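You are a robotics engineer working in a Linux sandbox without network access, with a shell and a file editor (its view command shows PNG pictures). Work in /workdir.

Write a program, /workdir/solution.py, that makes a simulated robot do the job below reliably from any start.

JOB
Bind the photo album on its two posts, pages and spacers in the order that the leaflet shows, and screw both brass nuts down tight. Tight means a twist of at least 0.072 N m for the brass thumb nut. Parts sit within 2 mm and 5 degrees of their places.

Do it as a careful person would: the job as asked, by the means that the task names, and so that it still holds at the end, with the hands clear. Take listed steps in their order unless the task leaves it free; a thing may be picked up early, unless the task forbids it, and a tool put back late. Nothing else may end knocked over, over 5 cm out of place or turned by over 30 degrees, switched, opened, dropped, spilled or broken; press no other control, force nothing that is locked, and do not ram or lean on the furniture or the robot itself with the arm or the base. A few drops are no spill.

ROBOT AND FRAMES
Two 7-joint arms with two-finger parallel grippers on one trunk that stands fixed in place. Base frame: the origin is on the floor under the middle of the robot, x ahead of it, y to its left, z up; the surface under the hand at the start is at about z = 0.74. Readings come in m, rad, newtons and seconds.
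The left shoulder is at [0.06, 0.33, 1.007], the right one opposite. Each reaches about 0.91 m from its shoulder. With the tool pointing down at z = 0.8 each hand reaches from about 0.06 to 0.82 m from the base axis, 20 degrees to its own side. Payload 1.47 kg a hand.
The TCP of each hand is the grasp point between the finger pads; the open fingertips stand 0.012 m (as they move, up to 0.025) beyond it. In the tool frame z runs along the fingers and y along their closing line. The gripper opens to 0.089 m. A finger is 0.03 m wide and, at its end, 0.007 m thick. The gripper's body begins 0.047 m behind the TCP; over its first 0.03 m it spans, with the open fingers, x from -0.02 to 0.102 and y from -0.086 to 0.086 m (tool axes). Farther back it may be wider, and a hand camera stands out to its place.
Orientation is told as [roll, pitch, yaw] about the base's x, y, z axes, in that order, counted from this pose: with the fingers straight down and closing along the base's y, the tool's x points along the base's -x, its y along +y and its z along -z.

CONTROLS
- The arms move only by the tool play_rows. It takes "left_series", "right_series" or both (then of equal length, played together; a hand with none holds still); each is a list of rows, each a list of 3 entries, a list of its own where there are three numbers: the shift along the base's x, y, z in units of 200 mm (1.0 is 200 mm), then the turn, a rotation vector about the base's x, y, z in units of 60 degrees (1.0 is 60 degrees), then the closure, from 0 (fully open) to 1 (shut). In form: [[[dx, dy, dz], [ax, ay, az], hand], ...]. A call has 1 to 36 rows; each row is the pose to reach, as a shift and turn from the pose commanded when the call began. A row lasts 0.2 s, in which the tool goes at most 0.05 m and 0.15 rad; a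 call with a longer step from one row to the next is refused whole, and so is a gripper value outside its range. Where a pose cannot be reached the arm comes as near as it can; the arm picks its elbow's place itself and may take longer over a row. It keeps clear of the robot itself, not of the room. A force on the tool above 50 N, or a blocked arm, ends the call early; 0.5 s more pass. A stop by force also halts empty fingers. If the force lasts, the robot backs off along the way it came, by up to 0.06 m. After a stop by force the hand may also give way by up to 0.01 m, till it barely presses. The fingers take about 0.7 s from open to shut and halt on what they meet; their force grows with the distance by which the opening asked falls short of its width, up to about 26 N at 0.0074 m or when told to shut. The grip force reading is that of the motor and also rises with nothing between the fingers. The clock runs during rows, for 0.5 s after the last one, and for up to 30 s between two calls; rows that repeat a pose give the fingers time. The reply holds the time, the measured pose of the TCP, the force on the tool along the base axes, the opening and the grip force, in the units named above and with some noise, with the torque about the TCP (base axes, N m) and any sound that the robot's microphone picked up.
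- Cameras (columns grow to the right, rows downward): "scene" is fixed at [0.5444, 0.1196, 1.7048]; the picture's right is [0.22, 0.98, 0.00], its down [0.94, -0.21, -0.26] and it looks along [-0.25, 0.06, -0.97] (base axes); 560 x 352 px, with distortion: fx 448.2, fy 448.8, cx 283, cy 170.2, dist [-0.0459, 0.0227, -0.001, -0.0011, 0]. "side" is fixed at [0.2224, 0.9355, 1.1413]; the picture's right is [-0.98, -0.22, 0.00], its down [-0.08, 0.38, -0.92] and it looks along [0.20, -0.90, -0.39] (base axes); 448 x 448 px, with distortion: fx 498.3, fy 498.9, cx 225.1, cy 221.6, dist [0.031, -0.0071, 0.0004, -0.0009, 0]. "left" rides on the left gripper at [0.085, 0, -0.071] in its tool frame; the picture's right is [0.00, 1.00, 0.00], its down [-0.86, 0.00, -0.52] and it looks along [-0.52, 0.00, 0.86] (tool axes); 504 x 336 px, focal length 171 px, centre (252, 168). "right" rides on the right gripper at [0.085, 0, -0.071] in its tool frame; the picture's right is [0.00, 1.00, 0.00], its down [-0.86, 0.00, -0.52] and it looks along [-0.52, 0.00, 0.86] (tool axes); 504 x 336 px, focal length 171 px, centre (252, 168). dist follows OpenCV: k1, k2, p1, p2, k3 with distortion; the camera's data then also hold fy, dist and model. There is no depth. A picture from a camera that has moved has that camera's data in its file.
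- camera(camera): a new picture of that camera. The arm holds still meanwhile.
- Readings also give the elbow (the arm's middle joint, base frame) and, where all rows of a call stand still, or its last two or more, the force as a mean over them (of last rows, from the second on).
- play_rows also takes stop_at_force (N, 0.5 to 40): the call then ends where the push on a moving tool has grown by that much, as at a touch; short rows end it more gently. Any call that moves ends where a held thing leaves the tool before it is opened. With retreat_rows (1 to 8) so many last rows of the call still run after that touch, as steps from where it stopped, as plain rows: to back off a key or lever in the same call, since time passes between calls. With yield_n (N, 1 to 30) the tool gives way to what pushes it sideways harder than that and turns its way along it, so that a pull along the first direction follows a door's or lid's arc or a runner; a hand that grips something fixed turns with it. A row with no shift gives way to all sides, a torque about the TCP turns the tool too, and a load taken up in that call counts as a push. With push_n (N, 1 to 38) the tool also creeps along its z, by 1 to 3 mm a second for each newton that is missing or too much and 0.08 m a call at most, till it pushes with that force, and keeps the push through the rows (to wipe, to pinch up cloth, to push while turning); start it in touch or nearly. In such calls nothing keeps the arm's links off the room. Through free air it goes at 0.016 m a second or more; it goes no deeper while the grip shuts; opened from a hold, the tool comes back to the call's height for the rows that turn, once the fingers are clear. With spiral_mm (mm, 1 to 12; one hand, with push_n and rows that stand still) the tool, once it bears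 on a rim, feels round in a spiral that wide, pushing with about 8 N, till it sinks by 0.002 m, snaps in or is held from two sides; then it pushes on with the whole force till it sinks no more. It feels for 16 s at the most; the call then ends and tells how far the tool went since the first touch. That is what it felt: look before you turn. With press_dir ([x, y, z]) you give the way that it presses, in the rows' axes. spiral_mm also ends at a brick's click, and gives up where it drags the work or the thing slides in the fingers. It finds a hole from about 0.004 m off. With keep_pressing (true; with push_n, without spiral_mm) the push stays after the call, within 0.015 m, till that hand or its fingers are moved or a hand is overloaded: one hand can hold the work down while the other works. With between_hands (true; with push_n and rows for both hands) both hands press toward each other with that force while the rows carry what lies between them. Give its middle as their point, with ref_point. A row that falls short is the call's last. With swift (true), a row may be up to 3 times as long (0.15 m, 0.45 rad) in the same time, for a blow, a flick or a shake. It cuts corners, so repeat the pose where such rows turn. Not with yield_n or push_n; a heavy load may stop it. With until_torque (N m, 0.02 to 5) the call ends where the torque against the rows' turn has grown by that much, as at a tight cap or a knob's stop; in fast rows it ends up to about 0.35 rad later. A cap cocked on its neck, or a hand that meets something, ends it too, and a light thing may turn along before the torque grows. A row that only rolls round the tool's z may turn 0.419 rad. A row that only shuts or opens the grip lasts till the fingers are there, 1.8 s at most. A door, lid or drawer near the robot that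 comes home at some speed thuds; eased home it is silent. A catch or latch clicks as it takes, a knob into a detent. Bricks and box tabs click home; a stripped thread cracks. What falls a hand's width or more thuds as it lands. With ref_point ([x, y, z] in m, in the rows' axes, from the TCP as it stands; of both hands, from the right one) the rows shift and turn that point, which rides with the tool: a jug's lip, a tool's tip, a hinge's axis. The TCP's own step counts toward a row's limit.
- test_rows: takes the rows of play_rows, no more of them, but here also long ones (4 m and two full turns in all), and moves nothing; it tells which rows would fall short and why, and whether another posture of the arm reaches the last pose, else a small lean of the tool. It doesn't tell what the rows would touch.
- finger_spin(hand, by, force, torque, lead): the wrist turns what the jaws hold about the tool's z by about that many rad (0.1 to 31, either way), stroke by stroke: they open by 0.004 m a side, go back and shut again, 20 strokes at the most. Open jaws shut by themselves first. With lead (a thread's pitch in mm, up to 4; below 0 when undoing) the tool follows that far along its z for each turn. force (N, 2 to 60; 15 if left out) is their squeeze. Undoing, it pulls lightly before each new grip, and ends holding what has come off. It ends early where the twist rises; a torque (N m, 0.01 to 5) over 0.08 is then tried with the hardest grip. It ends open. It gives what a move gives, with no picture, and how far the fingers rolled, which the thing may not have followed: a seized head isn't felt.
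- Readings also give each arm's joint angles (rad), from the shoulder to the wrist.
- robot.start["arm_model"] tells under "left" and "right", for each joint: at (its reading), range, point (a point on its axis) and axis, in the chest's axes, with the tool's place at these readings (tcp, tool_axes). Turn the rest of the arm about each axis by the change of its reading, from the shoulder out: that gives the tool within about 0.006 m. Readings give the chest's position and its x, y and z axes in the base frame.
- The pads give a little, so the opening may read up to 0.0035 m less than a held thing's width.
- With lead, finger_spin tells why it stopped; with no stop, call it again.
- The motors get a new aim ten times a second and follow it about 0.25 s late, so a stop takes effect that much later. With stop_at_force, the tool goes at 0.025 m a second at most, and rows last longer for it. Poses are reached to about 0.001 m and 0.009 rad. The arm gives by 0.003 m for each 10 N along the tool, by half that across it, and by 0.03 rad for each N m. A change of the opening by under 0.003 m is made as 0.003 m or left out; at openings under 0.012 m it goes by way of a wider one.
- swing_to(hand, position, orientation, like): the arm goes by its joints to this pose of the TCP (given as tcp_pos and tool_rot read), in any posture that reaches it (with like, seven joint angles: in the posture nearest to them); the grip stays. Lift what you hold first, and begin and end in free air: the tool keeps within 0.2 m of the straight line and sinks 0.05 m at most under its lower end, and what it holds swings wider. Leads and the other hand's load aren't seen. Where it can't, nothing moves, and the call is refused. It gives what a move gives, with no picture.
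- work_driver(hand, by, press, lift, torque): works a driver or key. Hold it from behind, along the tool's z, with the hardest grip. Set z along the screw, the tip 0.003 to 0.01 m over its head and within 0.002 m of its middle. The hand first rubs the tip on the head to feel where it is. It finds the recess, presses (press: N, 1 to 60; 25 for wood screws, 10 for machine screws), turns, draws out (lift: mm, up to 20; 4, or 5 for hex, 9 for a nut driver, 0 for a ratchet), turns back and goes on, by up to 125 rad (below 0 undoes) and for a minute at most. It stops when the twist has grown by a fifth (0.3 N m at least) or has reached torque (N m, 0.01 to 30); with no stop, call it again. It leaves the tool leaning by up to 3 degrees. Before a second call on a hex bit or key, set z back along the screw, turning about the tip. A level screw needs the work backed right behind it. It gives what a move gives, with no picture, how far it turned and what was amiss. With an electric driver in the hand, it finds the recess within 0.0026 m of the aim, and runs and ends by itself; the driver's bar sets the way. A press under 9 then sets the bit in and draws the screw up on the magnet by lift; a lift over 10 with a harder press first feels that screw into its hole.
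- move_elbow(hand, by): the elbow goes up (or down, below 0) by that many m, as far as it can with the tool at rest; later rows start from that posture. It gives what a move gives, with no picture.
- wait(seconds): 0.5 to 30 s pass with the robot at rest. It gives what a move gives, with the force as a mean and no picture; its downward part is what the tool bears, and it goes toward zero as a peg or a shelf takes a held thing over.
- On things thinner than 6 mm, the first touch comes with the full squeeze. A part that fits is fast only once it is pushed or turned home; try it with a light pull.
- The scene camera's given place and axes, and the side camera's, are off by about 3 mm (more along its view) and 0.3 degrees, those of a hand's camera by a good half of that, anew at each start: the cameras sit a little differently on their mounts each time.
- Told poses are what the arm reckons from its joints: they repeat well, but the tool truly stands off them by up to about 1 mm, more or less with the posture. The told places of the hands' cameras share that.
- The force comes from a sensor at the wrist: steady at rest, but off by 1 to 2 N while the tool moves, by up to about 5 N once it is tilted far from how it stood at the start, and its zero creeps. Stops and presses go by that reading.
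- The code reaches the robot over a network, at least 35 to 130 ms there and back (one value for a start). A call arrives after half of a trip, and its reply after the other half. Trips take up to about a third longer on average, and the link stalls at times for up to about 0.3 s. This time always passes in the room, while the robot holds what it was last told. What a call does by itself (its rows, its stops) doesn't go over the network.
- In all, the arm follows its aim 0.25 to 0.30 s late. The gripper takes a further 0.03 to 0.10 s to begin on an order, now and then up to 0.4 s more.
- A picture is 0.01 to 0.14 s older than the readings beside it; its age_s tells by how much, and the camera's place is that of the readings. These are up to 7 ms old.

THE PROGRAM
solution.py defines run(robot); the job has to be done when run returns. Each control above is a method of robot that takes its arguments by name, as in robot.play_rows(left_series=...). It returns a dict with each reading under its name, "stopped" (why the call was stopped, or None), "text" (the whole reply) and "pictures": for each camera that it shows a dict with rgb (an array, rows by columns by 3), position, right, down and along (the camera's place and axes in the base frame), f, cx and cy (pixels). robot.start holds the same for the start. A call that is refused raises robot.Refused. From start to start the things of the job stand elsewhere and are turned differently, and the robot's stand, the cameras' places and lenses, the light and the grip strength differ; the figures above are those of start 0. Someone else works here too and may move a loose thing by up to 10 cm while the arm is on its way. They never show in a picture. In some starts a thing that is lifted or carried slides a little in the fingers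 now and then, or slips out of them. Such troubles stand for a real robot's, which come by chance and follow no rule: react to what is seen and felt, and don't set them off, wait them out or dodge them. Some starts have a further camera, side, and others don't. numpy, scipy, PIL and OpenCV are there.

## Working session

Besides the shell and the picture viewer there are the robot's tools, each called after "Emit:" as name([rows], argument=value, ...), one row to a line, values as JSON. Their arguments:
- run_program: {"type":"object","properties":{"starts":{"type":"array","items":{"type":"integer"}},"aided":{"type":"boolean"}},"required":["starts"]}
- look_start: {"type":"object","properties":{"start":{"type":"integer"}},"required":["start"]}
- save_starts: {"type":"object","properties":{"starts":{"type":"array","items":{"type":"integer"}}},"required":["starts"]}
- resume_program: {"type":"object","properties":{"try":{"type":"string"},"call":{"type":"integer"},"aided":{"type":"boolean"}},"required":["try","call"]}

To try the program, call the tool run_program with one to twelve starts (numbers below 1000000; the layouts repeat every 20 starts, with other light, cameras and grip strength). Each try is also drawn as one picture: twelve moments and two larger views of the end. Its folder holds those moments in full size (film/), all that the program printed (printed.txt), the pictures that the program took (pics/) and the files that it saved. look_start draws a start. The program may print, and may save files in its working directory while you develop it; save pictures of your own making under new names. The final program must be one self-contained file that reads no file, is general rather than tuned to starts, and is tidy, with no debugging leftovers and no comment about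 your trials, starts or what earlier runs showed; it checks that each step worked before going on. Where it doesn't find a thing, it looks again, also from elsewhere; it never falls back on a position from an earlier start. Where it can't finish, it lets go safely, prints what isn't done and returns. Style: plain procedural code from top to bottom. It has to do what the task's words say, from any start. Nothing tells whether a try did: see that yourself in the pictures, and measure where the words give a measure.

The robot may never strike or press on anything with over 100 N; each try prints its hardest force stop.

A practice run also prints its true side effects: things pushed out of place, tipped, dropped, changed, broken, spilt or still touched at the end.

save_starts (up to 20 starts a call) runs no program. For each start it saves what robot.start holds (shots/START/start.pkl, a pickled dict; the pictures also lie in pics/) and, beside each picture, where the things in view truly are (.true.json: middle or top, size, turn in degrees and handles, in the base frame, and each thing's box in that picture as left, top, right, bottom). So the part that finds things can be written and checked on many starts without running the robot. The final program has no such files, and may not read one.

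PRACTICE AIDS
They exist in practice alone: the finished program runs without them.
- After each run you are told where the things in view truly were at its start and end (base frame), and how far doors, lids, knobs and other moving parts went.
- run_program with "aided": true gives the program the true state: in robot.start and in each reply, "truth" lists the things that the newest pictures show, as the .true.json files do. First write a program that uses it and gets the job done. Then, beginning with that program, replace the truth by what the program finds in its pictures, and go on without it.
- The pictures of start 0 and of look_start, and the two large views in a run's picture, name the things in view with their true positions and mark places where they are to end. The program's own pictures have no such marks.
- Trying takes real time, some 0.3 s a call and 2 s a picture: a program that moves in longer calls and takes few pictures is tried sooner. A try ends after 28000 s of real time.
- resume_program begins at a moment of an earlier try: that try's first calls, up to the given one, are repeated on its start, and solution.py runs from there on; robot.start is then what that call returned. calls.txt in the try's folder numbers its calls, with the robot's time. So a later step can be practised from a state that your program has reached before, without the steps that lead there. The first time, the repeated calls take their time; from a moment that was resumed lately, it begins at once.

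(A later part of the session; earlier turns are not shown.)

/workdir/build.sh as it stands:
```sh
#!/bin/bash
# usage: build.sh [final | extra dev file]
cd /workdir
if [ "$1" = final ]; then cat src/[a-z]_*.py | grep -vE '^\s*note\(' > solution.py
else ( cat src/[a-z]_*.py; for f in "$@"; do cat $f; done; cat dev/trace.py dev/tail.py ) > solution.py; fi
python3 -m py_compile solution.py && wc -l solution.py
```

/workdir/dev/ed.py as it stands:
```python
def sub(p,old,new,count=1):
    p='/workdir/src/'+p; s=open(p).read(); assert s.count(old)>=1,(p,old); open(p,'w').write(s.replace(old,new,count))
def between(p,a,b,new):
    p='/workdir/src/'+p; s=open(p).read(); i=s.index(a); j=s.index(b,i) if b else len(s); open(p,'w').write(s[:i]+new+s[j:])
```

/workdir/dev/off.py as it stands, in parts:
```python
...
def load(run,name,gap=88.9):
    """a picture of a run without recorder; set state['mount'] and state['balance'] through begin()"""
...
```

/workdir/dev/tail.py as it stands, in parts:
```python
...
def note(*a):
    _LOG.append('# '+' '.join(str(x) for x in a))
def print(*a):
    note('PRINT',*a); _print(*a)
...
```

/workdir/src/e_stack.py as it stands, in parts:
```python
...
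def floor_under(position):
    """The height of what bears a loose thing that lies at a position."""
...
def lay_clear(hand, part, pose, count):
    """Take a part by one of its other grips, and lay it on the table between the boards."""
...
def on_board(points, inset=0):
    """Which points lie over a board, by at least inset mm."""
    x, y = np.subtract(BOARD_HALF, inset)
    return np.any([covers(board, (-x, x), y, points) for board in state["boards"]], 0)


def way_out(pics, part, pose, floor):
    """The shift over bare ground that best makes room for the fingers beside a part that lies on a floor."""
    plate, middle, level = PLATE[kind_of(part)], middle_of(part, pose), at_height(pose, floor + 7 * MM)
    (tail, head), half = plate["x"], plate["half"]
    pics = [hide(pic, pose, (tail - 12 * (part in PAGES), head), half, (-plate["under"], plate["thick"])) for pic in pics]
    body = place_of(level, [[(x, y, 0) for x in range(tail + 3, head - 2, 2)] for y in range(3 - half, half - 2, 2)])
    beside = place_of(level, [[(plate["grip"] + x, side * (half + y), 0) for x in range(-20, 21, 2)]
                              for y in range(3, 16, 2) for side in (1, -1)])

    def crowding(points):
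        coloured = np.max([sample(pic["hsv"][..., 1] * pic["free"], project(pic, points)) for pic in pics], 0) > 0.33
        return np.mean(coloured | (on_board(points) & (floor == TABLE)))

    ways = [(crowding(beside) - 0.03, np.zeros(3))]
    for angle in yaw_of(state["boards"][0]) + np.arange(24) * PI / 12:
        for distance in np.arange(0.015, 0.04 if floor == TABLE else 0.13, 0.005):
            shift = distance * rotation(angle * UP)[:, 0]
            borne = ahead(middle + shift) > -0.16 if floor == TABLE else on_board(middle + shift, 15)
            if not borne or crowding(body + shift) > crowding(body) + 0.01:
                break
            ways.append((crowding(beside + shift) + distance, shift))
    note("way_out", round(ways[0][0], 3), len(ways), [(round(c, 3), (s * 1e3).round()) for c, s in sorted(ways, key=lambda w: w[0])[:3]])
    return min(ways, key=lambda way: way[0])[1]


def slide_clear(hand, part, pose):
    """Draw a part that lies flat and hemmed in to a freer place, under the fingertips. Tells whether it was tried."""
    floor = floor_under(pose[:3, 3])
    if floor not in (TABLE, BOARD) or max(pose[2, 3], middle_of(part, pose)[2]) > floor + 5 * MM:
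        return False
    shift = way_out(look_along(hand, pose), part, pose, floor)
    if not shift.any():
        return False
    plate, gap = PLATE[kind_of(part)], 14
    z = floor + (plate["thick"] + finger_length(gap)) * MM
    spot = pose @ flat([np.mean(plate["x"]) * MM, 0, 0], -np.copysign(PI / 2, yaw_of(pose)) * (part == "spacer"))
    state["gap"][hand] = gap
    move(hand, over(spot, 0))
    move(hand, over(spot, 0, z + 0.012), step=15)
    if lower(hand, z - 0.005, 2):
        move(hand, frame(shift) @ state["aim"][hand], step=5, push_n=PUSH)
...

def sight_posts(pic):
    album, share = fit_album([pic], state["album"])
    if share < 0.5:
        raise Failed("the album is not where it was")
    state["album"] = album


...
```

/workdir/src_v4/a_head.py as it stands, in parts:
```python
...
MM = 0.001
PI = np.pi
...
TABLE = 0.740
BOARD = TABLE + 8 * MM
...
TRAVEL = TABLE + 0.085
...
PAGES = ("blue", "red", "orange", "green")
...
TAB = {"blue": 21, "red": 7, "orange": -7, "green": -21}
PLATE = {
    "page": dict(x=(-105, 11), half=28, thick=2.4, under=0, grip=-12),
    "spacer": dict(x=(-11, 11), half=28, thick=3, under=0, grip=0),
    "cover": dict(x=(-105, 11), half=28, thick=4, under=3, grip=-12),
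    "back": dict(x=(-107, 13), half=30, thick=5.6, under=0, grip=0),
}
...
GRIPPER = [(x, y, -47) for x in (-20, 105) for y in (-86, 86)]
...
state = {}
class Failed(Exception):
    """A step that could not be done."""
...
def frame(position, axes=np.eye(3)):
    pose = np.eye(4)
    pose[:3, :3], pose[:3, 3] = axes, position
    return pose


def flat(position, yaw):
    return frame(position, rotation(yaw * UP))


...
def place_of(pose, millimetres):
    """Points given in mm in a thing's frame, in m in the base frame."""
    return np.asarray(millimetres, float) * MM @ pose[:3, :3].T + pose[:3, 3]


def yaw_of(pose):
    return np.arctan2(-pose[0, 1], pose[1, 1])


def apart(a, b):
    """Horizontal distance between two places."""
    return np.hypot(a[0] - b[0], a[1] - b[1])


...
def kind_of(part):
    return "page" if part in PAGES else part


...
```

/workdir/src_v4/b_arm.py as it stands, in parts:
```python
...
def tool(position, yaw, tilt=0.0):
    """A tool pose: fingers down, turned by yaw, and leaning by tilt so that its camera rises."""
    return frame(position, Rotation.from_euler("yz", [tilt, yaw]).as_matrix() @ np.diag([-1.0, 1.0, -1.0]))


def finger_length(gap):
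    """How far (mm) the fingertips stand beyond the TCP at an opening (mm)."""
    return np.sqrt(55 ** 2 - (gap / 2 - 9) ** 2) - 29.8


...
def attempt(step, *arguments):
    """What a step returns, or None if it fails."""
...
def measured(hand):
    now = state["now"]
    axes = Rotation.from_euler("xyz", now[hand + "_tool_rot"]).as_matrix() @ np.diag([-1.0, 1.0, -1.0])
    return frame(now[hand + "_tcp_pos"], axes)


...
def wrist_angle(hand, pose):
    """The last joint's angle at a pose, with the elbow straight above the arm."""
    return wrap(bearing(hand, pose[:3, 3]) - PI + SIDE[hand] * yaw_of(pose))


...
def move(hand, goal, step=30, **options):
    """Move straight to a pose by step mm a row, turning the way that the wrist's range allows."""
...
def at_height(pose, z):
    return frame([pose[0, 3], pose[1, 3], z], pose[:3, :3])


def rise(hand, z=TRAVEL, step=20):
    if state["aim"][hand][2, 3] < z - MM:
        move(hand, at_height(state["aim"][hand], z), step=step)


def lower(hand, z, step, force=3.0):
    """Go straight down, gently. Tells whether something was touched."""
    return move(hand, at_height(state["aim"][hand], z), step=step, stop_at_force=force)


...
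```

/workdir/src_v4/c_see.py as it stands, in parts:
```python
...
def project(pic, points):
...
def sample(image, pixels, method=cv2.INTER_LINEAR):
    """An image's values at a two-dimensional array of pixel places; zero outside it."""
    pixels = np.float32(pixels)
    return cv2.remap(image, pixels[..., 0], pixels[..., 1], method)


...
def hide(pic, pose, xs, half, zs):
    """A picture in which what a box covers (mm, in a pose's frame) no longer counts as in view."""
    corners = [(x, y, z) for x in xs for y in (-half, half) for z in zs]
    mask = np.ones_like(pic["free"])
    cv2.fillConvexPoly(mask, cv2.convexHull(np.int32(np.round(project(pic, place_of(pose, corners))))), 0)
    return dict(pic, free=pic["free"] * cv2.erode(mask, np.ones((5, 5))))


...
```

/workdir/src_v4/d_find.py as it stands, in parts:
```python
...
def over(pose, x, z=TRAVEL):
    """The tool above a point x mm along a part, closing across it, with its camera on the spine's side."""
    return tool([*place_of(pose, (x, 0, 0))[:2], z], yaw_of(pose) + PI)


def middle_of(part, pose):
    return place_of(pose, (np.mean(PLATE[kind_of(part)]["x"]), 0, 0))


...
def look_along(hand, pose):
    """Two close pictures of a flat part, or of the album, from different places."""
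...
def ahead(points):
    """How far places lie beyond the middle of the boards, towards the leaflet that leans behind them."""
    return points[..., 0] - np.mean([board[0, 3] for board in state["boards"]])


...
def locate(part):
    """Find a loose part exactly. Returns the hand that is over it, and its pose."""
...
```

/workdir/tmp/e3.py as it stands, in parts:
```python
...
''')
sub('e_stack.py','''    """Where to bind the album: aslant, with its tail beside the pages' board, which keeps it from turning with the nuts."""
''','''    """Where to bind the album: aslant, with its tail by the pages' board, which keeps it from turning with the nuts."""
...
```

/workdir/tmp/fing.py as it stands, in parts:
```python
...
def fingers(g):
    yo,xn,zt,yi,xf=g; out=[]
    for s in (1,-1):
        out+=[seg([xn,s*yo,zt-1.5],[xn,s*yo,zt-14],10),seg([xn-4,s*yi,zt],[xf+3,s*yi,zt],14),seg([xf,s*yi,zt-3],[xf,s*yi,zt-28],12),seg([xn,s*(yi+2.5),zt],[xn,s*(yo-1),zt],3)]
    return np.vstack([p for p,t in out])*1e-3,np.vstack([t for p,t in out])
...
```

```bash
cd /workdir; for s in 4 2; do echo "== $s"; grep -nE "way_out|SLID|TRIAL|slide_clear|# locate" runs/049_start$s/log.txt | grep -vE "camera|travel<" | cut -c1-330 | sed -n 1,34p; done
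```

```text
== 4
27:# locate ['back'] -> (left, [604.5, 155.5, 739.9] yaw 35.9 lean 0.3)
55:# locate ['blue'] -> (left, [654.9, 279.5, 755.8] yaw -0.0 lean 0.3)
99:# locate ['orange'] -> (left, [654.8, 389.4, 755.6] yaw 0.0 lean 0.4)
108:# TRIAL o
122:# locate ['orange'] -> (left, [622.8, 325.6, 751.0] yaw 3.8 lean 0.8)
137:# locate ['orange'] -> (left, [623.6, 325.9, 751.7] yaw 3.6 lean 0.4)
143:# way_out 0.47 58 [(np.float64(0.06), array([60., -0.,  0.])), (np.float64(0.065), array([65., -0.,  0.])), (np.float64(0.065), array([63., 17.,  0.]))]
144:92 t122.7 play_rows move<slide_clear<slide_clear<attempt<locate_clear  L p[576.9, 322.6, 825.4] r[0.002, -0.003, -3.079] F[-0.1, 0.1, 0.0] T[-0.02, -0.01, 0.01] w13.6 g0.0 j3=1.07 j7=0.56 E[0.2, -0.3, 0.4]
145:93 t124.1 play_rows move<slide_clear<slide_clear<attempt<locate_clear  L p[576.1, 322.6, 786.9] r[0.003, 0.002, -3.079] F[0.4, -0.4, 0.3] T[0.04, 0.06, 0.01] w13.6 g0.1 j3=0.98 j7=0.59 E[-0.6, -0.3, -0.7]
146:94 t125.3 play_rows move<lower<slide_clear<slide_clear<attempt<locate_clear {'stop_at_force': 3.0} L p[576.2, 322.9, 786.2] r[0.003, 0.002, -3.079] F[0.2, -0.1, 1.0] T[0.05, 0.08, 0.01] w13.6 g0.0 j3=0.98 j7=0.59 STOP:stopped in row 3 (left hand): the force on the tool changed by as much as was asked; the commanded pose now 
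147:95 t128.7 play_rows move<slide_clear<slide_clear<attempt<locate_clear {'push_n': 3} L p[636.3, 323.0, 778.4] r[0.003, 0.004, -3.079] F[0.1, -0.2, 0.1] T[0.02, 0.03, 0.01] w13.6 g0.0 j3=0.89 j7=0.55 E[-0.2, 0.2, -7.8]
148:96 t130.1 play_rows move<rise<slide_clear<slide_clear<attempt<locate_clear  L p[636.2, 322.8, 825.3] r[0.003, 0.004, -3.079] F[0.2, 0.2, -0.2] T[-0.04, 0.03, 0.0] w13.6 g0.0 j3=0.94 j7=0.51 E[-0.1, -0.2, 0.3]
149:# SLID True
159:# locate ['orange'] -> (left, [623.5, 328.5, 749.3] yaw 4.0 lean 0.7)
190:# locate ['orange'] -> (left, [658.9, 122.7, 739.6] yaw -0.6 lean 0.3)
200:# TRIAL xRSo
214:# locate ['orange'] -> (left, [638.5, 346.1, 751.2] yaw -0.4 lean 1.2)
229:# locate ['orange'] -> (left, [637.8, 346.1, 750.9] yaw -0.6 lean 1.1)
235:# way_out 0.47 71 [(np.float64(0.05), array([50., -0.,  0.])), (np.float64(0.05), array([ 48., -13.,   0.])), (np.float64(0.055), array([55., -0.,  0.]))]
236:159 t220.6 play_rows move<slide_clear<slide_clear<attempt<locate_clear  L p[591.1, 346.7, 824.9] r[0.0, -0.002, 3.131] F[-0.2, -0.2, -0.3] T[0.02, -0.02, 0.0] w13.6 g0.0 j3=0.92 j7=0.36 E[0.3, 0.1, -0.1]
237:160 t221.9 play_rows move<slide_clear<slide_clear<attempt<locate_clear  L p[590.7, 346.6, 787.6] r[0.0, -0.002, 3.131] F[-0.2, 0.1, -0.1] T[-0.02, -0.03, 0.01] w13.6 g0.0 j3=0.84 j7=0.40 E[-0.1, -0.0, 0.0]
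238:161 t223.4 play_rows move<lower<slide_clear<slide_clear<attempt<locate_clear {'stop_at_force': 3.0} L p[590.8, 347.0, 784.6] r[0.0, -0.002, 3.131] F[0.0, -0.3, 0.5] T[0.03, 0.04, 0.01] w13.6 g0.1 j3=0.84 j7=0.40 STOP:stopped in row 4 (left hand): the force on the tool changed by as much as was asked; the commanded pose now l
239:162 t226.2 play_rows move<slide_clear<slide_clear<attempt<locate_clear {'push_n': 3} L p[640.7, 347.2, 781.9] r[0.002, 0.004, 3.131] F[0.0, -0.7, -0.2] T[0.11, 0.02, 0.0] w13.6 g0.0 j3=0.77 j7=0.37 E[-0.0, 0.6, -2.7]
240:163 t227.5 play_rows move<rise<slide_clear<slide_clear<attempt<locate_clear  L p[640.7, 347.1, 825.3] r[0.0, 0.005, 3.131] F[0.3, -0.4, -0.1] T[0.05, 0.06, 0.0] w13.6 g0.1 j3=0.82 j7=0.34 E[0.0, -0.1, 0.3]
241:# SLID True
251:# locate ['orange'] -> (left, [639.1, 346.1, 751.7] yaw -1.0 lean 1.0)
282:# locate ['orange'] -> (left, [657.6, 120.6, 740.1] yaw -0.7 lean 0.5)
292:# TRIAL xRSo
306:# locate ['orange'] -> (left, [649.5, 434.4, 748.9] yaw -0.1 lean 0.3)
321:# locate ['orange'] -> (left, [649.0, 434.6, 748.3] yaw -0.1 lean 0.3)
327:# way_out 0.422 29 [(np.float64(0.04), array([40., -0.,  0.])), (np.float64(0.045), array([45., -0.,  0.])), (np.float64(0.05), array([50., -0.,  0.]))]
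328:226 t317.9 play_rows move<slide_clear<slide_clear<attempt<locate_clear  L p[602.6, 434.6, 824.2] r[0.005, -0.004, 3.14] F[-0.2, -0.6, -0.2] T[0.09, -0.04, 0.0] w13.6 g0.2 j3=0.73 j7=0.12 E[0.6, -0.1, -0.8]
329:227 t319.3 play_rows move<slide_clear<slide_clear<attempt<locate_clear  L p[602.3, 434.6, 788.0] r[-0.002, 0.005, 3.14] F[0.2, -0.5, -0.6] T[0.07, 0.04, 0.0] w13.6 g0.1 j3=0.68 j7=0.16 E[0.3, -0.1, 0.4]
330:228 t321.3 play_rows move<lower<slide_clear<slide_clear<attempt<locate_clear {'stop_at_force': 3.0} L p[602.1, 434.1, 778.8] r[-0.002, 0.005, 3.14] F[0.0, -0.2, 0.7] T[0.04, 0.05, 0.0] w13.6 g0.1 j3=0.66 j7=0.17 STOP:stopped in row 7 (left hand): the force on the tool changed by as much as was asked; the commanded pose now l
== 2
32:# locate ['back'] -> (left, [494.0, 168.8, 739.5] yaw 117.8 lean 0.2)
61:# locate ['cover'] -> (right, [582.1, -140.1, 753.5] yaw -0.0 lean 0.3)
70:# TRIAL o
84:# locate ['cover'] -> (right, [592.3, -94.6, 750.3] yaw -0.5 lean 2.2)
99:# locate ['cover'] -> (right, [592.0, -94.9, 750.0] yaw -0.4 lean 2.0)
105:# way_out 0.263 75 [(np.float64(0.035), array([35.,  0.,  0.])), (np.float64(0.035), array([34.,  9.,  0.])), (np.float64(0.04), array([40.,  0.,  0.]))]
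106:69 t97.4 play_rows move<slide_clear<slide_clear<attempt<locate_clear  R p[545.1, -94.6, 824.9] r[0.0, -0.002, 3.135] F[-0.1, -0.1, 0.0] T[0.01, -0.01, 0.0] w14.1 g0.0 j3=0.02 j7=0.46 E[0.0, -0.1, -0.1]
107:70 t98.8 play_rows move<slide_clear<slide_clear<attempt<locate_clear  R p[545.3, -94.4, 788.7] r[0.0, -0.002, 3.135] F[-0.1, -0.1, 0.0] T[0.02, -0.01, 0.0] w14.1 g0.1 j3=0.02 j7=0.47 E[0.2, 0.1, -0.5]
108:71 t101.0 play_rows move<lower<slide_clear<slide_clear<attempt<locate_clear {'stop_at_force': 3.0} R p[545.4, -94.3, 779.2] r[0.0, -0.002, 3.135] F[-0.4, -0.2, 0.5] T[0.02, -0.01, 0.01] w14.1 g0.1 j3=0.02 j7=0.47 STOP:stopped in row 8 (right hand): the force on the tool changed by as much as was asked; the commanded pose now
109:72 t103.4 play_rows move<slide_clear<slide_clear<attempt<locate_clear {'push_n': 3} R p[580.5, -94.4, 779.9] r[0.0, -0.002, 3.135] F[-2.3, 0.2, 3.3] T[0.02, -0.04, 0.01] w14.1 g0.2 j3=0.01 j7=0.44 E[0.4, 0.1, 0.7]
110:73 t104.8 play_rows move<rise<slide_clear<slide_clear<attempt<locate_clear  R p[580.2, -93.9, 824.3] r[0.0, -0.002, 3.135] F[-0.2, -0.1, 0.0] T[0.02, -0.03, 0.01] w14.1 g0.0 j3=0.02 j7=0.44 E[-0.3, 0.5, -0.7]
111:# SLID True
121:# locate ['cover'] -> (right, [592.2, -94.9, 750.3] yaw -0.5 lean 2.3)
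149:# locate ['cover'] -> (right, [592.2, -95.3, 749.0] yaw 0.1 lean 1.5)
155:# way_out 0.256 75 [(np.float64(0.035), array([35.,  0.,  0.])), (np.float64(0.035), array([34.,  9.,  0.])), (np.float64(0.04), array([40.,  0.,  0.]))]
156:106 t147.7 play_rows move<slide_clear<slide_clear<attempt<locate_clear  R p[545.0, -95.7, 825.4] r[0.0, 0.0, -3.138] F[-0.1, 0.0, 0.0] T[0.01, -0.01, 0.0] w14.5 g0.1 j3=0.01 j7=0.45 E[-0.3, -0.3, 0.4]
157:107 t149.1 play_rows move<slide_clear<slide_clear<attempt<locate_clear  R p[545.8, -95.3, 789.0] r[0.0, 0.0, -3.138] F[-0.1, 0.1, -0.1] T[0.0, 0.0, 0.01] w14.5 g0.0 j3=0.01 j7=0.45 E[0.5, 0.1, -0.2]
158:108 t151.2 play_rows move<lower<slide_clear<slide_clear<attempt<locate_clear {'stop_at_force': 3.0} R p[545.6, -95.4, 779.3] r[0.0, 0.0, -3.138] F[-0.4, -0.1, 0.4] T[0.02, -0.03, 0.01] w14.5 g0.1 j3=0.01 j7=0.45 STOP:stopped in row 7 (right hand): the force on the tool changed by as much as was asked; the commanded pose now 
159:109 t153.6 play_rows move<slide_clear<slide_clear<attempt<locate_clear {'push_n': 3} R p[580.2, -95.0, 780.0] r[0.0, 0.0, -3.138] F[-1.5, 0.5, 2.8] T[-0.01, 0.02, 0.0] w14.1 g0.1 j3=0.01 j7=0.42 E[-0.2, 0.3, 0.7]
160:110 t155.0 play_rows move<rise<slide_clear<slide_clear<attempt<locate_clear  R p[580.4, -95.5, 824.3] r[0.0, 0.0, -3.138] F[0.0, 0.0, 0.0] T[0.01, 0.01, 0.0] w14.5 g0.1 j3=0.01 j7=0.42 E[0.2, -0.5, -0.7]
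161:# SLID True
171:# locate ['cover'] -> (right, [592.3, -95.1, 749.3] yaw 0.0 lean 1.9)
199:# locate ['cover'] -> (right, [592.4, -95.6, 750.1] yaw 0.6 lean 2.2)
205:# way_out 0.263 73 [(np.float64(0.035), array([35.,  0.,  0.])), (np.float64(0.04), array([40.,  0.,  0.])), (np.float64(0.04), array([39., 10.,  0.]))]
206:143 t198.2 play_rows move<slide_clear<slide_clear<attempt<locate_clear  R p[545.8, -96.1, 824.9] r[0.0, 0.0, -3.133] F[0.1, -0.2, -0.2] T[0.04, 0.01, 0.01] w14.1 g0.0 j3=0.01 j7=0.44 E[0.4, 0.0, -0.1]
207:144 t199.7 play_rows move<slide_clear<slide_clear<attempt<locate_clear  R p[545.0, -95.8, 789.0] r[0.0, 0.0, -3.131] F[0.0, 0.0, -0.1] T[0.01, 0.0, 0.01] w14.1 g0.2 j3=0.01 j7=0.45 E[-0.4, 0.3, -0.2]
208:145 t201.8 play_rows move<lower<slide_clear<slide_clear<attempt<locate_clear {'stop_at_force': 3.0} R p[545.5, -95.8, 779.2] r[0.0, 0.0, -3.133] F[-0.4, 0.0, 0.3] T[-0.01, -0.02, 0.01] w14.1 g0.0 j3=0.01 j7=0.45 STOP:stopped in row 8 (right hand): the force on the tool changed by as much as was asked; the commanded pose now 
209:146 t204.2 play_rows move<slide_clear<slide_clear<attempt<locate_clear {'push_n': 3} R p[580.0, -95.6, 779.8] r[0.0, 0.0, -3.133] F[-2.3, 0.4, 3.2] T[-0.01, 0.0, 0.0] w14.1 g0.0 j3=0.01 j7=0.42 E[-0.3, 0.4, 0.6]
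210:147 t205.6 play_rows move<rise<slide_clear<slide_clear<attempt<locate_clear  R p[580.6, -96.0, 824.4] r[0.0, 0.0, -3.133] F[0.1, 0.3, -0.4] T[-0.04, 0.02, 0.01] w14.1 g0.1 j3=0.01 j7=0.42 E[0.6, -0.4, -0.6]
211:# SLID True
221:# locate ['cover'] -> (right, [592.4, -95.7, 749.9] yaw 0.6 lean 1.9)
236:# locate ['cover'] -> (right, [592.4, -95.3, 750.0] yaw 0.7 lean 2.1)
242:# way_out 0.273 72 [(np.float64(0.035), array([35.,  0.,  0.])), (np.float64(0.038), array([34.,  9.,  0.])), (np.float64(0.04), array([40.,  0.,  0.]))]
243:168 t228.6 play_rows move<slide_clear<slide_clear<attempt<locate_clear  R p[545.4, -95.6, 824.8] r[0.002, -0.005, -3.131] F[-0.2, 0.3, -0.4] T[-0.04, -0.03, 0.01] w14.1 g0.0 j3=0.02 j7=0.45 E[-0.1, 0.3, -0.2]
```

```bash
cd /workdir; python3 - <<'E'
import json,glob,numpy as np
fs=sorted(glob.glob('shots/*/pics/*scene.true.json')+glob.glob('shots/*/*scene.true.json'),key=lambda f:int(f.split('/')[1]))
for i,f in enumerate(fs):
    T=json.load(open(f)); T=T if isinstance(T,list) else T.get('things',T)
    d={t['name']:t for t in T}
    L=d.get('photo album leaflet'); b=d['album page board']; c=d['album cover board']
    if i==0: print(L); print(d['sunset page']); print(d['album cover'])
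    if L:
        m=(b['centre'][0]+c['centre'][0])/2
        print(f.split('/')[1],'ahead %.3f'%(L['centre'][0]-m),'y-rel pages board %.3f'%(L['centre'][1]-b['centre'][1]),'yaw',L['yaw'],'tilt',L.get('tilt'))
E
```

```text
{'name': 'photo album leaflet', 'centre': [0.675, 0.189, 0.873], 'size': [0.42, 0.193, 0.265], 'yaw': -97.0, 'tilt': 0, 'foot_top_z': [0.74, 1.005], 'box': [216, 283, 474, 357]}
{'name': 'sunset page', 'centre': [0.453, 0.44, 0.759], 'size': [0.056, 0.126, 0.006], 'yaw': -90.0, 'tilt': 0, 'foot_top_z': [0.756, 0.761], 'box': [399, 180, 438, 240]}
{'name': 'album cover', 'centre': [0.435, -0.09, 0.756], 'size': [0.056, 0.116, 0.007], 'yaw': -90.0, 'tilt': 0, 'foot_top_z': [0.753, 0.76], 'box': [156, 226, 191, 286]}
0 ahead 0.285 y-rel pages board -0.196 yaw -97.0 tilt 0
1 ahead 0.301 y-rel pages board -0.276 yaw -99.0 tilt 0
2 ahead 0.327 y-rel pages board -0.268 yaw -106.0 tilt 0
3 ahead 0.315 y-rel pages board -0.168 yaw -87.0 tilt 0
4 ahead 0.308 y-rel pages board -0.117 yaw -103.0 tilt 0
5 ahead 0.314 y-rel pages board -0.305 yaw -105.0 tilt 0
6 ahead 0.322 y-rel pages board -0.246 yaw -81.0 tilt 0
7 ahead 0.286 y-rel pages board -0.199 yaw -89.0 tilt 0
8 ahead 0.294 y-rel pages board -0.293 yaw -94.0 tilt 0
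9 ahead 0.280 y-rel pages board -0.269 yaw -89.0 tilt 0
10 ahead 0.293 y-rel pages board -0.142 yaw -97.0 tilt 0
12 ahead 0.280 y-rel pages board -0.300 yaw -87.0 tilt 0
14 ahead 0.327 y-rel pages board -0.207 yaw -106.0 tilt 0
15 ahead 0.338 y-rel pages board -0.177 yaw -89.0 tilt 0
16 ahead 0.286 y-rel pages board -0.284 yaw -86.0 tilt 0
17 ahead 0.326 y-rel pages board -0.275 yaw -90.0 tilt 0
19 ahead 0.282 y-rel pages board -0.176 yaw -87.0 tilt 0
```

View /workdir/start0/pics/000_side.png

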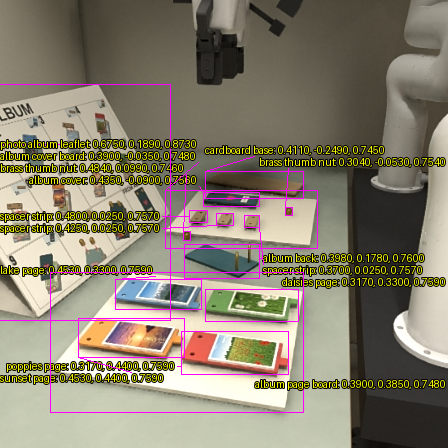

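```bash
cd /workdir; python3 - <<'E'
import sys; sys.path.insert(0,'dev')
from ed import *
between('e_stack.py','def way_out(pics, part, pose, floor):','def sight_posts(pic):','''def way_out(pics, part, pose, floor):
    """How to push a long part along over bare ground till the fingers have room beside it.

    Returns the pose at which the fingers are to be set down, with x along the push, and the part's shift; or None.
    """
    plate, middle, level = PLATE[kind_of(part)], middle_of(part, pose), at_height(pose, floor + 7 * MM)
    (tail, head), half, tab = plate["x"], plate["half"], 10 * (part in PAGES)
    pics = [hide(pic, pose, (tail - tab, head), half, (-plate["under"], plate["thick"])) for pic in pics]

    def patch(origin, xs, ys):
        return place_of(origin, [[(x, y, 0) for x in np.arange(xs[0], xs[1] + 1, 2)] for y in ys])

    def crowding(points):
        coloured = np.max([sample(pic["hsv"][..., 1] * pic["free"], project(pic, points)) for pic in pics], 0) > 0.33
        return np.mean(coloured | (on_board(points) & (floor == TABLE)))

    body = patch(level, (tail + 3, head - 3), range(3 - half, half - 2, 2))
    beside = patch(level, plate["grip"] + np.array([-19, 19]), np.outer([1, -1], half + np.arange(3, 14, 2)).ravel())
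    ways = [(crowding(beside) - 0.05, None)]
    for x, turn in ((tail - tab - 12, 0), (head + 12, PI)):
        for aside in np.radians(np.arange(-12, 13, 4)):
            start = level @ flat(np.array([x, -TAB.get(part, 0) / 4, 0]) * MM, turn + aside)
            if crowding(patch(start, (-9, 9), range(-17, 18, 2))) > 0.02:
                continue
            for shift in np.outer(np.arange(0.015, 0.15, 0.005), start[:3, 0]):
                borne = ahead(middle + shift) > -0.16 if floor == TABLE else on_board(middle + shift, 20)
                if not borne or crowding(body + shift) > crowding(body) + 0.01:
                    break
                overreach = max(ahead(place_of(over(pose, plate["grip"]), GRIPPER) + shift).max() - 0.23, 0)
                cost = crowding(beside + shift) + np.linalg.norm(shift) + 0.1 * abs(aside) + 5 * overreach
                ways.append((cost, (start, shift)))
    note("way_out", round(ways[0][0], 3), len(ways), [(round(float(c), 3), s and (s[1] * 1e3).round()) for c, s in sorted(ways, key=lambda w: w[0])[:3]])
    return min(ways, key=lambda way: way[0])[1]


def push_clear(hand, part, pose):
    """Push a long part that lies flat and hemmed in to a freer place, with shut fingers. Tells whether it was tried."""
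    floor = floor_under(pose[:3, 3])
    if part == "spacer" or floor > BOARD or max(pose[2, 3], middle_of(part, pose)[2]) > floor + 5 * MM:
        return False
    way = way_out(look_along(hand, pose), part, pose, floor)
    if way is None:
        return False
    start, shift = way
    z = floor + finger_length(0) * MM
    above = min((tool([*start[:2, 3], TRAVEL], yaw_of(start) + turn) for turn in (PI / 2, -PI / 2)),
                key=lambda goal: abs(wrist_angle(hand, goal)))
    state["gap"][hand], state["lost"][part] = 0, pose
    move(hand, above)
    move(hand, at_height(above, z + 0.014), step=15)
    lower(hand, z - 0.002, 2)
    if measured(hand)[2, 3] > z + 0.003:
        raise Failed("the fingers came down on something")
    move(hand, at_height(above, max(measured(hand)[2, 3], z) + 0.8 * MM))
    lead = start[:3, 0] * (5 + 10 * (abs(TAB.get(part, 0)) > 14)) * MM
    move(hand, frame(lead + shift) @ state["aim"][hand], step=4, stop_at_force=5)
    move(hand, frame(-start[:3, 0] * 5 * MM) @ state["aim"][hand])
    rise(hand)
    state["lost"][part] = frame(shift) @ pose
    return True


def locate_clear(part, misses):
    """Find a part, given the poses at which it could not be taken. One that seems stuck is first moved elsewhere."""
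    hand, pose = locate(part)
    if len(misses) > 1 or any(apart(pose[:3, 3], miss[:3, 3]) < 0.012 for miss in misses):
        for count in range(-1, 5):
            before = pose
            if count >= 0:
                lay_clear(hand, part, pose, count)
            elif attempt(push_clear, hand, part, pose) is False:
                continue
            hand, pose = locate(part)
            if apart(pose[:3, 3], before[:3, 3]) > 0.012:
                break
    return hand, pose


''')
s=open('dev/e13.py').read().replace('slide_clear','push_clear').replace('PUSH=3\n','')
open('dev/e13.py','w').write(s)
E
./build.sh dev/e13.py; python3 -c "
import numpy as np
f=lambda g: np.sqrt(55 ** 2 - (g / 2 - 9) ** 2) - 29.8
print(f(0),f(14),f(56))"
```

```text
1843 solution.py
24.458639865002144 25.16362433464518 21.81395160225576
```

Emit:
run_program(starts=[4,2,7], aided=true)

```text
start 4: the program ran to its end; ended at 389 s after 280 calls; force stops 0; side effects: none; picture: runs/050_start4/film.png
truly, at the start (base frame, m): album back middle [0.567, 0.129, 0.76], turned -54.0 degrees; lake page middle [0.603, 0.28, 0.759], turned -90.0 degrees; spacer strip middle [0.644, -0.026, 0.757], turned -91.0 degrees; poppies page middle [0.467, 0.39, 0.759], turned -90.0 degrees; spacer strip middle [0.589, -0.026, 0.757], turned -91.0 degrees; sunset page middle [0.603, 0.39, 0.759], turned -90.0 degrees; spacer strip middle [0.534, -0.025, 0.757], turned -91.0 degrees; daisies page middle [0.467, 0.28, 0.759], turned -90.0 degrees; album cover middle [0.598, -0.141, 0.756], turned -91.0 degrees; brass thumb nut middle [0.403, -0.121, 0.747], turned -81.0 degrees; brass thumb nut middle [0.475, -0.07, 0.754], turned -179.0 degrees; album cover board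 middle [0.554, -0.086, 0.748], turned -91.0 degrees; album page board middle [0.54, 0.335, 0.748], turned -90.0 degrees; cardboard base middle [0.55, -0.3, 0.745], turned 95.0 degrees; photo album leaflet middle [0.855, 0.218, 0.873], turned -103.0 degrees
truly, at the end (base frame, m): album back middle [0.459, 0.157, 0.76], turned -110.0 degrees; lake page middle [0.455, 0.159, 0.749], turned -111.0 degrees; spacer strip middle [0.644, -0.026, 0.757], turned -91.0 degrees; poppies page middle [0.467, 0.394, 0.759], turned -94.0 degrees; spacer strip middle [0.589, -0.026, 0.757], turned -91.0 degrees; sunset page middle [0.575, 0.331, 0.751], turned -93.0 degrees; spacer strip middle [0.534, -0.025, 0.757], turned -91.0 degrees; daisies page middle [0.467, 0.283, 0.759], turned -95.0 degrees; album cover middle [0.598, -0.141, 0.756], turned -91.0 degrees; brass thumb nut middle [0.403, -0.121, 0.747], turned -81.0 degrees; brass thumb nut middle [0.475, -0.07, 0.754], turned -179.0 degrees; cardboard base middle [0.55, -0.3, 0.745], turned 95.0 degrees; album page board middle [0.54, 0.335, 0.748], turned -90.0 degrees; album cover board middle [0.554, -0.086, 0.748], turned -91.0 degrees
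the fingers came down on something
the fingers came down on something
the fingers came down on something
The orange: the fingers missed what they were to take.
The orange: the fingers missed what they were to take.
The orange: the fingers missed what they were to take.
The orange: the fingers missed what they were to take.
The orange: the fingers missed what they were to take.
the fingers came down on something
orange o xSxSxRRRRRSx
clock 389 cpu 32 pics 50

start 2: the program ran to its end; ended at 428 s after 274 calls; force stops 0; side effects: none; picture: runs/050_start2/film.png
truly, at the start (base frame, m): album back middle [0.516, 0.128, 0.76], turned 28.0 degrees; lake page middle [0.553, 0.28, 0.759], turned -90.0 degrees; spacer strip middle [0.58, -0.025, 0.757], turned -90.0 degrees; poppies page middle [0.417, 0.39, 0.759], turned -90.0 degrees; spacer strip middle [0.525, -0.025, 0.757], turned -90.0 degrees; sunset page middle [0.553, 0.39, 0.759], turned -90.0 degrees; spacer strip middle [0.47, -0.025, 0.757], turned -90.0 degrees; daisies page middle [0.417, 0.28, 0.759], turned -90.0 degrees; album cover middle [0.535, -0.14, 0.756], turned -90.0 degrees; brass thumb nut middle [0.621, 0.036, 0.754], turned -89.0 degrees; brass thumb nut middle [0.328, -0.087, 0.746], turned 35.0 degrees; cardboard base middle [0.457, -0.292, 0.745], turned 95.0 degrees; album cover board middle [0.49, -0.085, 0.748], turned -90.0 degrees; album page board middle [0.49, 0.335, 0.748], turned -90.0 degrees; photo album leaflet middle [0.817, 0.067, 0.873], turned -106.0 degrees
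truly, at the end (base frame, m): album back middle [0.41, 0.157, 0.76], turned -110.0 degrees; lake page middle [0.553, 0.28, 0.759], turned -90.0 degrees; spacer strip middle [0.58, -0.024, 0.757], turned -89.0 degrees; poppies page middle [0.417, 0.39, 0.759], turned -90.0 degrees; spacer strip middle [0.513, -0.025, 0.755], turned -80.0 degrees; sunset page middle [0.553, 0.39, 0.759], turned -90.0 degrees; spacer strip middle [0.47, -0.025, 0.757], turned -90.0 degrees; daisies page middle [0.417, 0.28, 0.759], turned -90.0 degrees; album cover middle [0.555, 0.124, 0.742], turned -91.0 degrees; brass thumb nut middle [0.621, 0.036, 0.754], turned -89.0 degrees; brass thumb nut middle [0.328, -0.087, 0.746], turned 35.0 degrees; cardboard base middle [0.457, -0.292, 0.745], turned 95.0 degrees; album page board middle [0.49, 0.335, 0.748], turned -90.0 degrees; album cover board middle [0.49, -0.085, 0.748], turned -90.0 degrees
the fingers came down on something
The cover: the fingers missed what they were to take.
The cover: the fingers missed what they were to take.
the fingers came down on something
The cover: the fingers missed what they were to take.
stopped in row 6 (left hand): the held thing left the tool; the commanded pose is now the measured one
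cover o xRRRSo xRRSo o
clock 428 cpu 30 pics 44

start 7: the program ran to its end; ended at 894 s after 597 calls; force stops 0; side effects: none; picture: runs/050_start7/film.png
truly, at the start (base frame, m): album back middle [0.442, 0.12, 0.76], turned -83.0 degrees; lake page middle [0.553, 0.28, 0.759], turned -90.0 degrees; spacer strip middle [0.578, -0.021, 0.757], turned -87.0 degrees; poppies page middle [0.417, 0.39, 0.759], turned -90.0 degrees; spacer strip middle [0.523, -0.024, 0.757], turned -87.0 degrees; sunset page middle [0.553, 0.39, 0.759], turned -90.0 degrees; spacer strip middle [0.468, -0.027, 0.757], turned -87.0 degrees; daisies page middle [0.417, 0.28, 0.759], turned -90.0 degrees; album cover middle [0.539, -0.138, 0.756], turned -87.0 degrees; brass thumb nut middle [0.536, -0.083, 0.754], turned 169.0 degrees; brass thumb nut middle [0.432, -0.174, 0.754], turned -129.0 degrees; cardboard base middle [0.44, -0.296, 0.745], turned 90.0 degrees; album cover board middle [0.491, -0.086, 0.748], turned -87.0 degrees; album page board middle [0.49, 0.335, 0.748], turned -90.0 degrees; photo album leaflet middle [0.776, 0.136, 0.873], turned -89.0 degrees
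truly, at the end (base frame, m): album back middle [0.409, 0.155, 0.76], turned -107.0 degrees; lake page middle [0.405, 0.156, 0.749], turned -107.0 degrees; spacer strip middle [0.578, -0.021, 0.757], turned -87.0 degrees; poppies page middle [0.417, 0.385, 0.759], turned -107.0 degrees; spacer strip middle [0.523, -0.024, 0.757], turned -87.0 degrees; sunset page middle [0.551, 0.417, 0.751], turned -93.0 degrees; spacer strip middle [0.468, -0.027, 0.757], turned -87.0 degrees; daisies page middle [0.414, 0.269, 0.759], turned -93.0 degrees; album cover middle [0.539, -0.138, 0.756], turned -87.0 degrees; brass thumb nut middle [0.536, -0.083, 0.754], turned 169.0 degrees; brass thumb nut middle [0.432, -0.174, 0.754], turned -129.0 degrees; cardboard base middle [0.44, -0.296, 0.745], turned 90.0 degrees; album page board middle [0.489, 0.32, 0.748], turned -93.0 degrees; album cover board middle [0.491, -0.086, 0.748], turned -87.0 degrees
the fingers came down on something
the fingers came down on something
the fingers came down on something
The orange: the fingers missed what they were to take.
The orange: the fingers missed what they were to take.
The orange: the fingers missed what they were to take.
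The orange: the fingers missed what they were to take.
The orange: the fingers missed what they were to take.
the fingers came down on something
The orange: the fingers missed what they were to take.
The orange: the fingers missed what they were to take.
The orange: the fingers missed what they were to take.
The orange: the fingers missed what they were to take.
The orange: the fingers missed what they were to take.
the fingers came down on something
The orange: the fingers missed what they were to take.
The orange: the fingers missed what they were to take.
The orange: the fingers missed what they were to take.
The orange: the fingers missed what they were to take.
The orange: stopped in row 3 (left hand): the held thing left the tool; the commanded pose is now the measured one.
the fingers came down on something
orange o xRo xRo xRRRRRSxRRRRRSxRRRRRSx
clock 894 cpu 66 pics 89
```

```bash
cd /workdir; for s in 4 2 7; do echo "== $s"; grep -nE "way_out|SLID|TRIAL|push_clear|# locate" runs/050_start$s/log.txt | grep -vE "camera|travel<" | sed -E 's/play_rows //; s/<push_clear<push_clear<attempt<locate_clear//; s/j3=.*j7=[-0-9.]+//; s/stopped in row/row/; s/the force on the tool changed.*//' | cut -c1-230 | sed -n 3,30p; done
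```

```text
== 4
107:# locate ['orange'] -> (left, [655.0, 389.6, 756.0] yaw -0.1 lean 0.5)
116:# TRIAL o
130:# locate ['orange'] -> (left, [623.0, 325.2, 750.6] yaw 3.7 lean 0.7)
145:# locate ['orange'] -> (left, [623.5, 325.1, 751.6] yaw 3.6 lean 0.7)
151:# way_out 0.45 7 [(0.386, array([-15.,   2.,   0.])), (0.446, array([-15.,   1.,   0.])), (0.45, None)]
152:98 t130.8 move  L p[646.3, 327.8, 825.0] r[0.0, 0.0, -1.711] F[0.2, 0.0, -0.3] T[-0.01, 0.03, 0.01] w0.0 g22.9  E[-0.1, -0.5, 0.0]
153:99 t132.2 move  L p[646.1, 328.2, 786.8] r[0.0, 0.0, -1.713] F[0.2, -0.2, 0.0] T[0.03, 0.04, 0.01] w0.0 g22.7  E[-0.3, -0.1, 0.3]
154:100 t134.8 move<lower {'stop_at_force': 3.0} L p[646.3, 328.0, 772.3] r[0.0, 0.0, -1.713] F[0.1, 0.2, 0.1] T[-0.04, 0.02, 0.01] w0.0 g22.7  STOP:row 10 (left hand): 
155:101 t135.8 move  L p[646.4, 327.9, 773.1] r[0.0, 0.0, -1.713] F[0.5, -0.3, -0.1] T[0.04, 0.09, 0.01] w0.0 g22.4  E[0.0, -0.4, -0.2]
156:102 t137.6 move {'stop_at_force': 5} L p[626.9, 330.4, 773.6] r[0.0, 0.0, -1.713] F[-0.1, -0.2, -0.4] T[0.02, -0.01, 0.01] w0.0 g23.1  E[0.3, -0.8, 0.2]
157:103 t138.6 move  L p[632.1, 329.9, 773.1] r[0.002, 0.0, -1.713] F[0.7, 0.0, 0.4] T[0.0, 0.12, 0.01] w0.0 g22.7  E[0.5, -0.3, -0.3]
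158:104 t140.0 move<rise  L p[631.6, 330.7, 825.3] r[0.002, 0.0, -1.713] F[0.1, -0.2, 0.3] T[0.01, 0.03, 0.0] w0.0 g22.6  E[-0.2, 0.6, 0.3]
159:# SLID True
167:# locate ['orange'] -> (left, [607.9, 326.8, 752.0] yaw -4.5 lean 1.0)
182:# locate ['orange'] -> (left, [607.4, 327.2, 751.0] yaw -4.4 lean 1.0)
188:# way_out 0.421 104 [(0.121, array([74., 10.,  0.])), (0.122, array([-40.,   0.,  -0.])), (0.123, array([-45.,   0.,  -0.]))]
189:123 t164.0 move  L p[481.4, 338.9, 824.8] r[-0.007, -0.002, 1.705] F[-0.3, -0.1, 0.0] T[0.01, -0.04, 0.01] w0.0 g23.0  E[0.5, 0.2, -0.2]
190:124 t165.4 move  L p[480.9, 338.3, 786.4] r[-0.004, -0.002, 1.707] F[0.0, 0.0, -0.3] T[0.0, 0.01, 0.01] w0.0 g22.6  E[-0.0, -0.4, -0.1]
191:125 t167.7 move<lower {'stop_at_force': 3.0} L p[481.1, 337.9, 772.4] r[-0.004, -0.002, 1.707] F[0.1, 0.4, 0.4] T[-0.02, 0.06, 0.01] w0.0 g23.0  STOP:row 9 (left hand): 
192:126 t168.7 move  L p[481.1, 338.1, 773.4] r[-0.004, -0.002, 1.709] F[0.3, -0.3, 0.2] T[0.04, 0.06, 0.01] w0.0 g23.1  E[0.2, -0.6, 0.1]
193:127 t170.8 move {'stop_at_force': 5} L p[506.0, 341.3, 774.5] r[-0.005, 0.0, 1.709] F[0.8, 0.4, 2.7] T[-0.07, -0.05, 0.03] w0.0 g22.9  STOP:row 8 (left hand): 
194:128 t171.8 move  L p[500.0, 341.0, 773.1] r[-0.004, -0.001, 1.707] F[-0.1, -0.1, 0.3] T[0.02, 0.0, 0.01] w0.0 g22.9  E[-1.0, -0.3, -0.2]
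195:129 t173.2 move<rise  L p[500.0, 340.5, 825.2] r[-0.003, -0.002, 1.709] F[-0.1, -0.3, -0.1] T[0.04, 0.0, 0.01] w0.0 g22.9  E[-0.6, -0.7, 0.2]
196:# SLID True
208:# locate ['orange'] -> (left, [628.0, 332.4, 748.6] yaw -1.7 lean 0.3)
223:# locate ['orange'] -> (left, [628.1, 332.4, 748.4] yaw -1.8 lean 0.1)
229:# way_out 0.4 117 [(0.08, array([55.,  6., -0.])), (0.083, array([55.,  2., -0.])), (0.085, array([55., -2., -0.]))]
230:152 t200.8 move  L p[501.5, 338.4, 825.4] r[-0.002, 0.004, 1.681] F[0.7, -0.4, -0.2] T[0.06, 0.1, 0.01] w0.0 g20.2  E[0.3, 0.3, 0.4]
== 2
71:# TRIAL o
85:# locate ['cover'] -> (right, [592.2, -94.1, 749.6] yaw -0.1 lean 1.8)
100:# locate ['cover'] -> (right, [592.5, -94.2, 749.7] yaw -0.2 lean 2.0)
106:# way_out 0.083 202 [(0.015, array([15., -0.,  1.])), (0.02, array([20., -0.,  1.])), (0.022, array([15., -1.,  1.]))]
107:70 t100.6 move  R p[475.6, -93.8, 825.6] r[0.002, 0.004, -1.574] F[-0.1, 0.0, 0.0] T[0.02, -0.01, 0.0] w0.0 g17.0  E[0.1, -0.0, 0.6]
108:71 t102.1 move  R p[475.8, -93.2, 786.7] r[-0.002, 0.001, -1.576] F[-0.2, -0.2, 0.0] T[0.04, -0.03, 0.01] w0.0 g17.0  E[0.3, 0.6, 0.2]
109:72 t104.7 move<lower {'stop_at_force': 3.0} R p[475.8, -93.2, 772.0] r[-0.003, 0.001, -1.576] F[-0.2, -0.1, 0.5] T[0.02, 0.0, 0.01] w0.0 g16.4  STOP:row 10 (right hand): 
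110:73 t105.7 move  R p[475.8, -93.4, 773.3] r[-0.003, 0.001, -1.576] F[-0.1, -0.2, -0.3] T[0.04, -0.01, 0.01] w0.0 g17.3  E[0.3, 0.4, 0.0]
111:74 t107.2 move {'stop_at_force': 5} R p[487.6, -94.1, 776.0] r[0.0, 0.0, -1.578] F[0.0, -1.2, 3.6] T[-0.04, -0.04, -0.01] w0.0 g16.7  STOP:row 5 (right hand): 
112:75 t108.3 move  R p[481.5, -93.5, 772.7] r[-0.004, 0.002, -1.576] F[0.0, -0.1, 0.0] T[0.02, -0.01, 0.0] w0.0 g17.0  E[-1.2, 0.3, -0.8]
113:76 t109.7 move<rise  R p[481.4, -93.4, 825.8] r[-0.002, 0.002, -1.576] F[0.0, -0.1, 0.0] T[0.02, 0.02, 0.01] w0.0 g17.0  E[-0.9, 0.3, 0.8]
114:# SLID True
122:# locate ['cover'] -> (right, [597.0, -94.1, 748.8] yaw -0.4 lean 1.7)
150:# locate ['cover'] -> (right, [597.1, -95.7, 749.2] yaw -0.1 lean 1.9)
178:# locate ['cover'] -> (right, [597.0, -96.0, 748.9] yaw 0.0 lean 1.5)
212:# locate ['cover'] -> (left, [601.6, 123.9, 743.3] yaw -0.0 lean 1.9)
222:# TRIAL xRRRSo
239:# locate ['cover'] -> (right, [553.3, -186.8, 750.5] yaw 1.0 lean 2.4)
254:# locate ['cover'] -> (right, [553.4, -186.6, 751.2] yaw 0.9 lean 2.8)
260:# way_out 0.454 135 [(0.05, array([50.,  1.,  2.])), (0.055, array([55.,  1.,  3.])), (0.057, array([50., -3.,  2.]))]
261:185 t284.1 move  R p[436.4, -187.8, 824.8] r[0.003, 0.0, -1.555] F[0.1, 0.1, -0.3] T[0.0, 0.01, 0.0] w0.0 g12.1  E[-0.1, 0.6, -0.2]
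262:186 t285.5 move  R p[436.7, -187.9, 786.5] r[0.003, -0.002, -1.557] F[-0.1, 0.2, -0.1] T[-0.02, -0.01, 0.01] w0.0 g12.3  E[0.2, 0.5, 0.0]
263:187 t288.3 move<lower {'stop_at_force': 3.0} R p[436.6, -188.3, 771.9] r[0.003, 0.0, -1.557] F[0.2, 0.2, 0.1] T[-0.02, 0.01, 0.01] w0.0 g13.0  STOP:row 10 (right hand): 
264:188 t289.3 move  R p[436.5, -188.4, 773.1] r[0.003, 0.0, -1.557] F[0.1, 0.1, -0.1] T[-0.01, 0.03, 0.01] w0.0 g12.0  E[-0.0, 0.0, -0.2]
265:189 t290.5 move {'stop_at_force': 5} R p[441.1, -187.8, 773.6] r[0.002, 0.0, -1.557] F[-0.3, 0.1, 0.1] T[-0.01, -0.01, 0.01] w0.0 g12.6  STOP:row 3 (right hand): 
266:190 t291.6 move  R p[436.6, -188.4, 774.0] r[0.003, 0.0, -1.557] F[0.1, 0.2, 0.0] T[-0.02, 0.01, 0.01] w0.0 g11.5  E[0.5, 0.0, 0.8]
267:191 t293.0 move<rise  R p[436.7, -188.3, 825.5] r[0.003, 0.0, -1.557] F[0.1, 0.2, -0.4] T[-0.02, 0.01, 0.01] w0.0 g12.4  E[0.4, 0.1, 0.5]
268:# SLID True
== 7
103:# locate ['orange'] -> (left, [605.9, 390.2, 755.5] yaw -0.2 lean 0.2)
112:# TRIAL o
126:# locate ['orange'] -> (left, [575.4, 327.6, 749.1] yaw 2.6 lean 0.7)
141:# locate ['orange'] -> (left, [575.2, 327.6, 749.0] yaw 2.4 lean 0.9)
147:# way_out 0.45 1 [(0.45, None)]
148:# SLID False
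178:# locate ['orange'] -> (left, [602.9, 123.7, 740.3] yaw 1.2 lean 0.2)
188:# TRIAL xRo
202:# locate ['orange'] -> (left, [591.0, 346.4, 750.9] yaw -1.6 lean 0.8)
217:# locate ['orange'] -> (left, [591.2, 346.3, 751.2] yaw -1.7 lean 1.0)
223:# way_out 0.45 1 [(0.45, None)]
224:# SLID False
254:# locate ['orange'] -> (left, [603.0, 126.5, 740.6] yaw 1.4 lean 0.1)
264:# TRIAL xRo
278:# locate ['orange'] -> (left, [601.2, 435.4, 748.5] yaw -0.3 lean 0.4)
293:# locate ['orange'] -> (left, [601.5, 435.7, 748.6] yaw -0.1 lean 0.2)
299:# way_out 0.375 57 [(0.079, array([35., -0.,  0.])), (0.086, array([35., -2.,  0.])), (0.086, array([35.,  2.,  0.]))]
300:205 t291.9 move  L p[474.1, 437.6, 825.6] r[-0.002, -0.004, -1.571] F[0.5, 0.4, 0.3] T[-0.04, 0.09, 0.02] w0.0 g17.4  E[-0.4, 0.0, 0.6]
301:206 t293.3 move  L p[475.3, 437.3, 786.6] r[-0.003, -0.004, -1.573] F[0.3, 0.3, 0.2] T[-0.03, 0.05, 0.01] w0.0 g17.8  E[0.8, -0.3, 0.1]
302:207 t295.9 move<lower {'stop_at_force': 3.0} L p[475.2, 437.4, 772.5] r[-0.003, -0.004, -1.573] F[0.1, 0.3, 0.6] T[-0.02, 0.05, 0.02] w0.0 g17.3  STOP:row 10 (left hand): 
303:208 t296.9 move  L p[475.1, 437.3, 773.7] r[-0.003, -0.004, -1.573] F[0.2, 0.3, 0.5] T[-0.03, 0.05, 0.02] w0.0 g17.3  E[0.6, -0.3, 0.4]
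304:209 t298.2 move {'stop_at_force': 5} L p[482.0, 437.9, 774.8] r[0.0, -0.004, -1.573] F[1.0, 0.3, 2.9] T[-0.08, 0.01, 0.02] w0.0 g17.7  STOP:row 4 (left hand): 
305:210 t299.2 move  L p[475.7, 437.4, 772.6] r[-0.003, -0.004, -1.573] F[-0.1, 0.2, 0.0] T[-0.02, 0.0, 0.02] w0.0 g17.4  E[-1.3, -0.2, -0.7]
306:211 t300.6 move<rise  L p[476.2, 437.7, 825.2] r[-0.002, -0.004, -1.573] F[0.4, 0.5, -0.1] T[-0.06, 0.07, 0.01] w0.0 g17.6  E[-0.3, 0.2, 0.2]
307:# SLID True
317:# locate ['orange'] -> (left, [601.9, 435.5, 749.4] yaw -0.2 lean 0.3)
345:# locate ['orange'] -> (left, [602.2, 434.0, 748.6] yaw 0.1 lean 0.2)
373:# locate ['orange'] -> (left, [601.9, 433.1, 748.5] yaw 0.3 lean 0.6)
```

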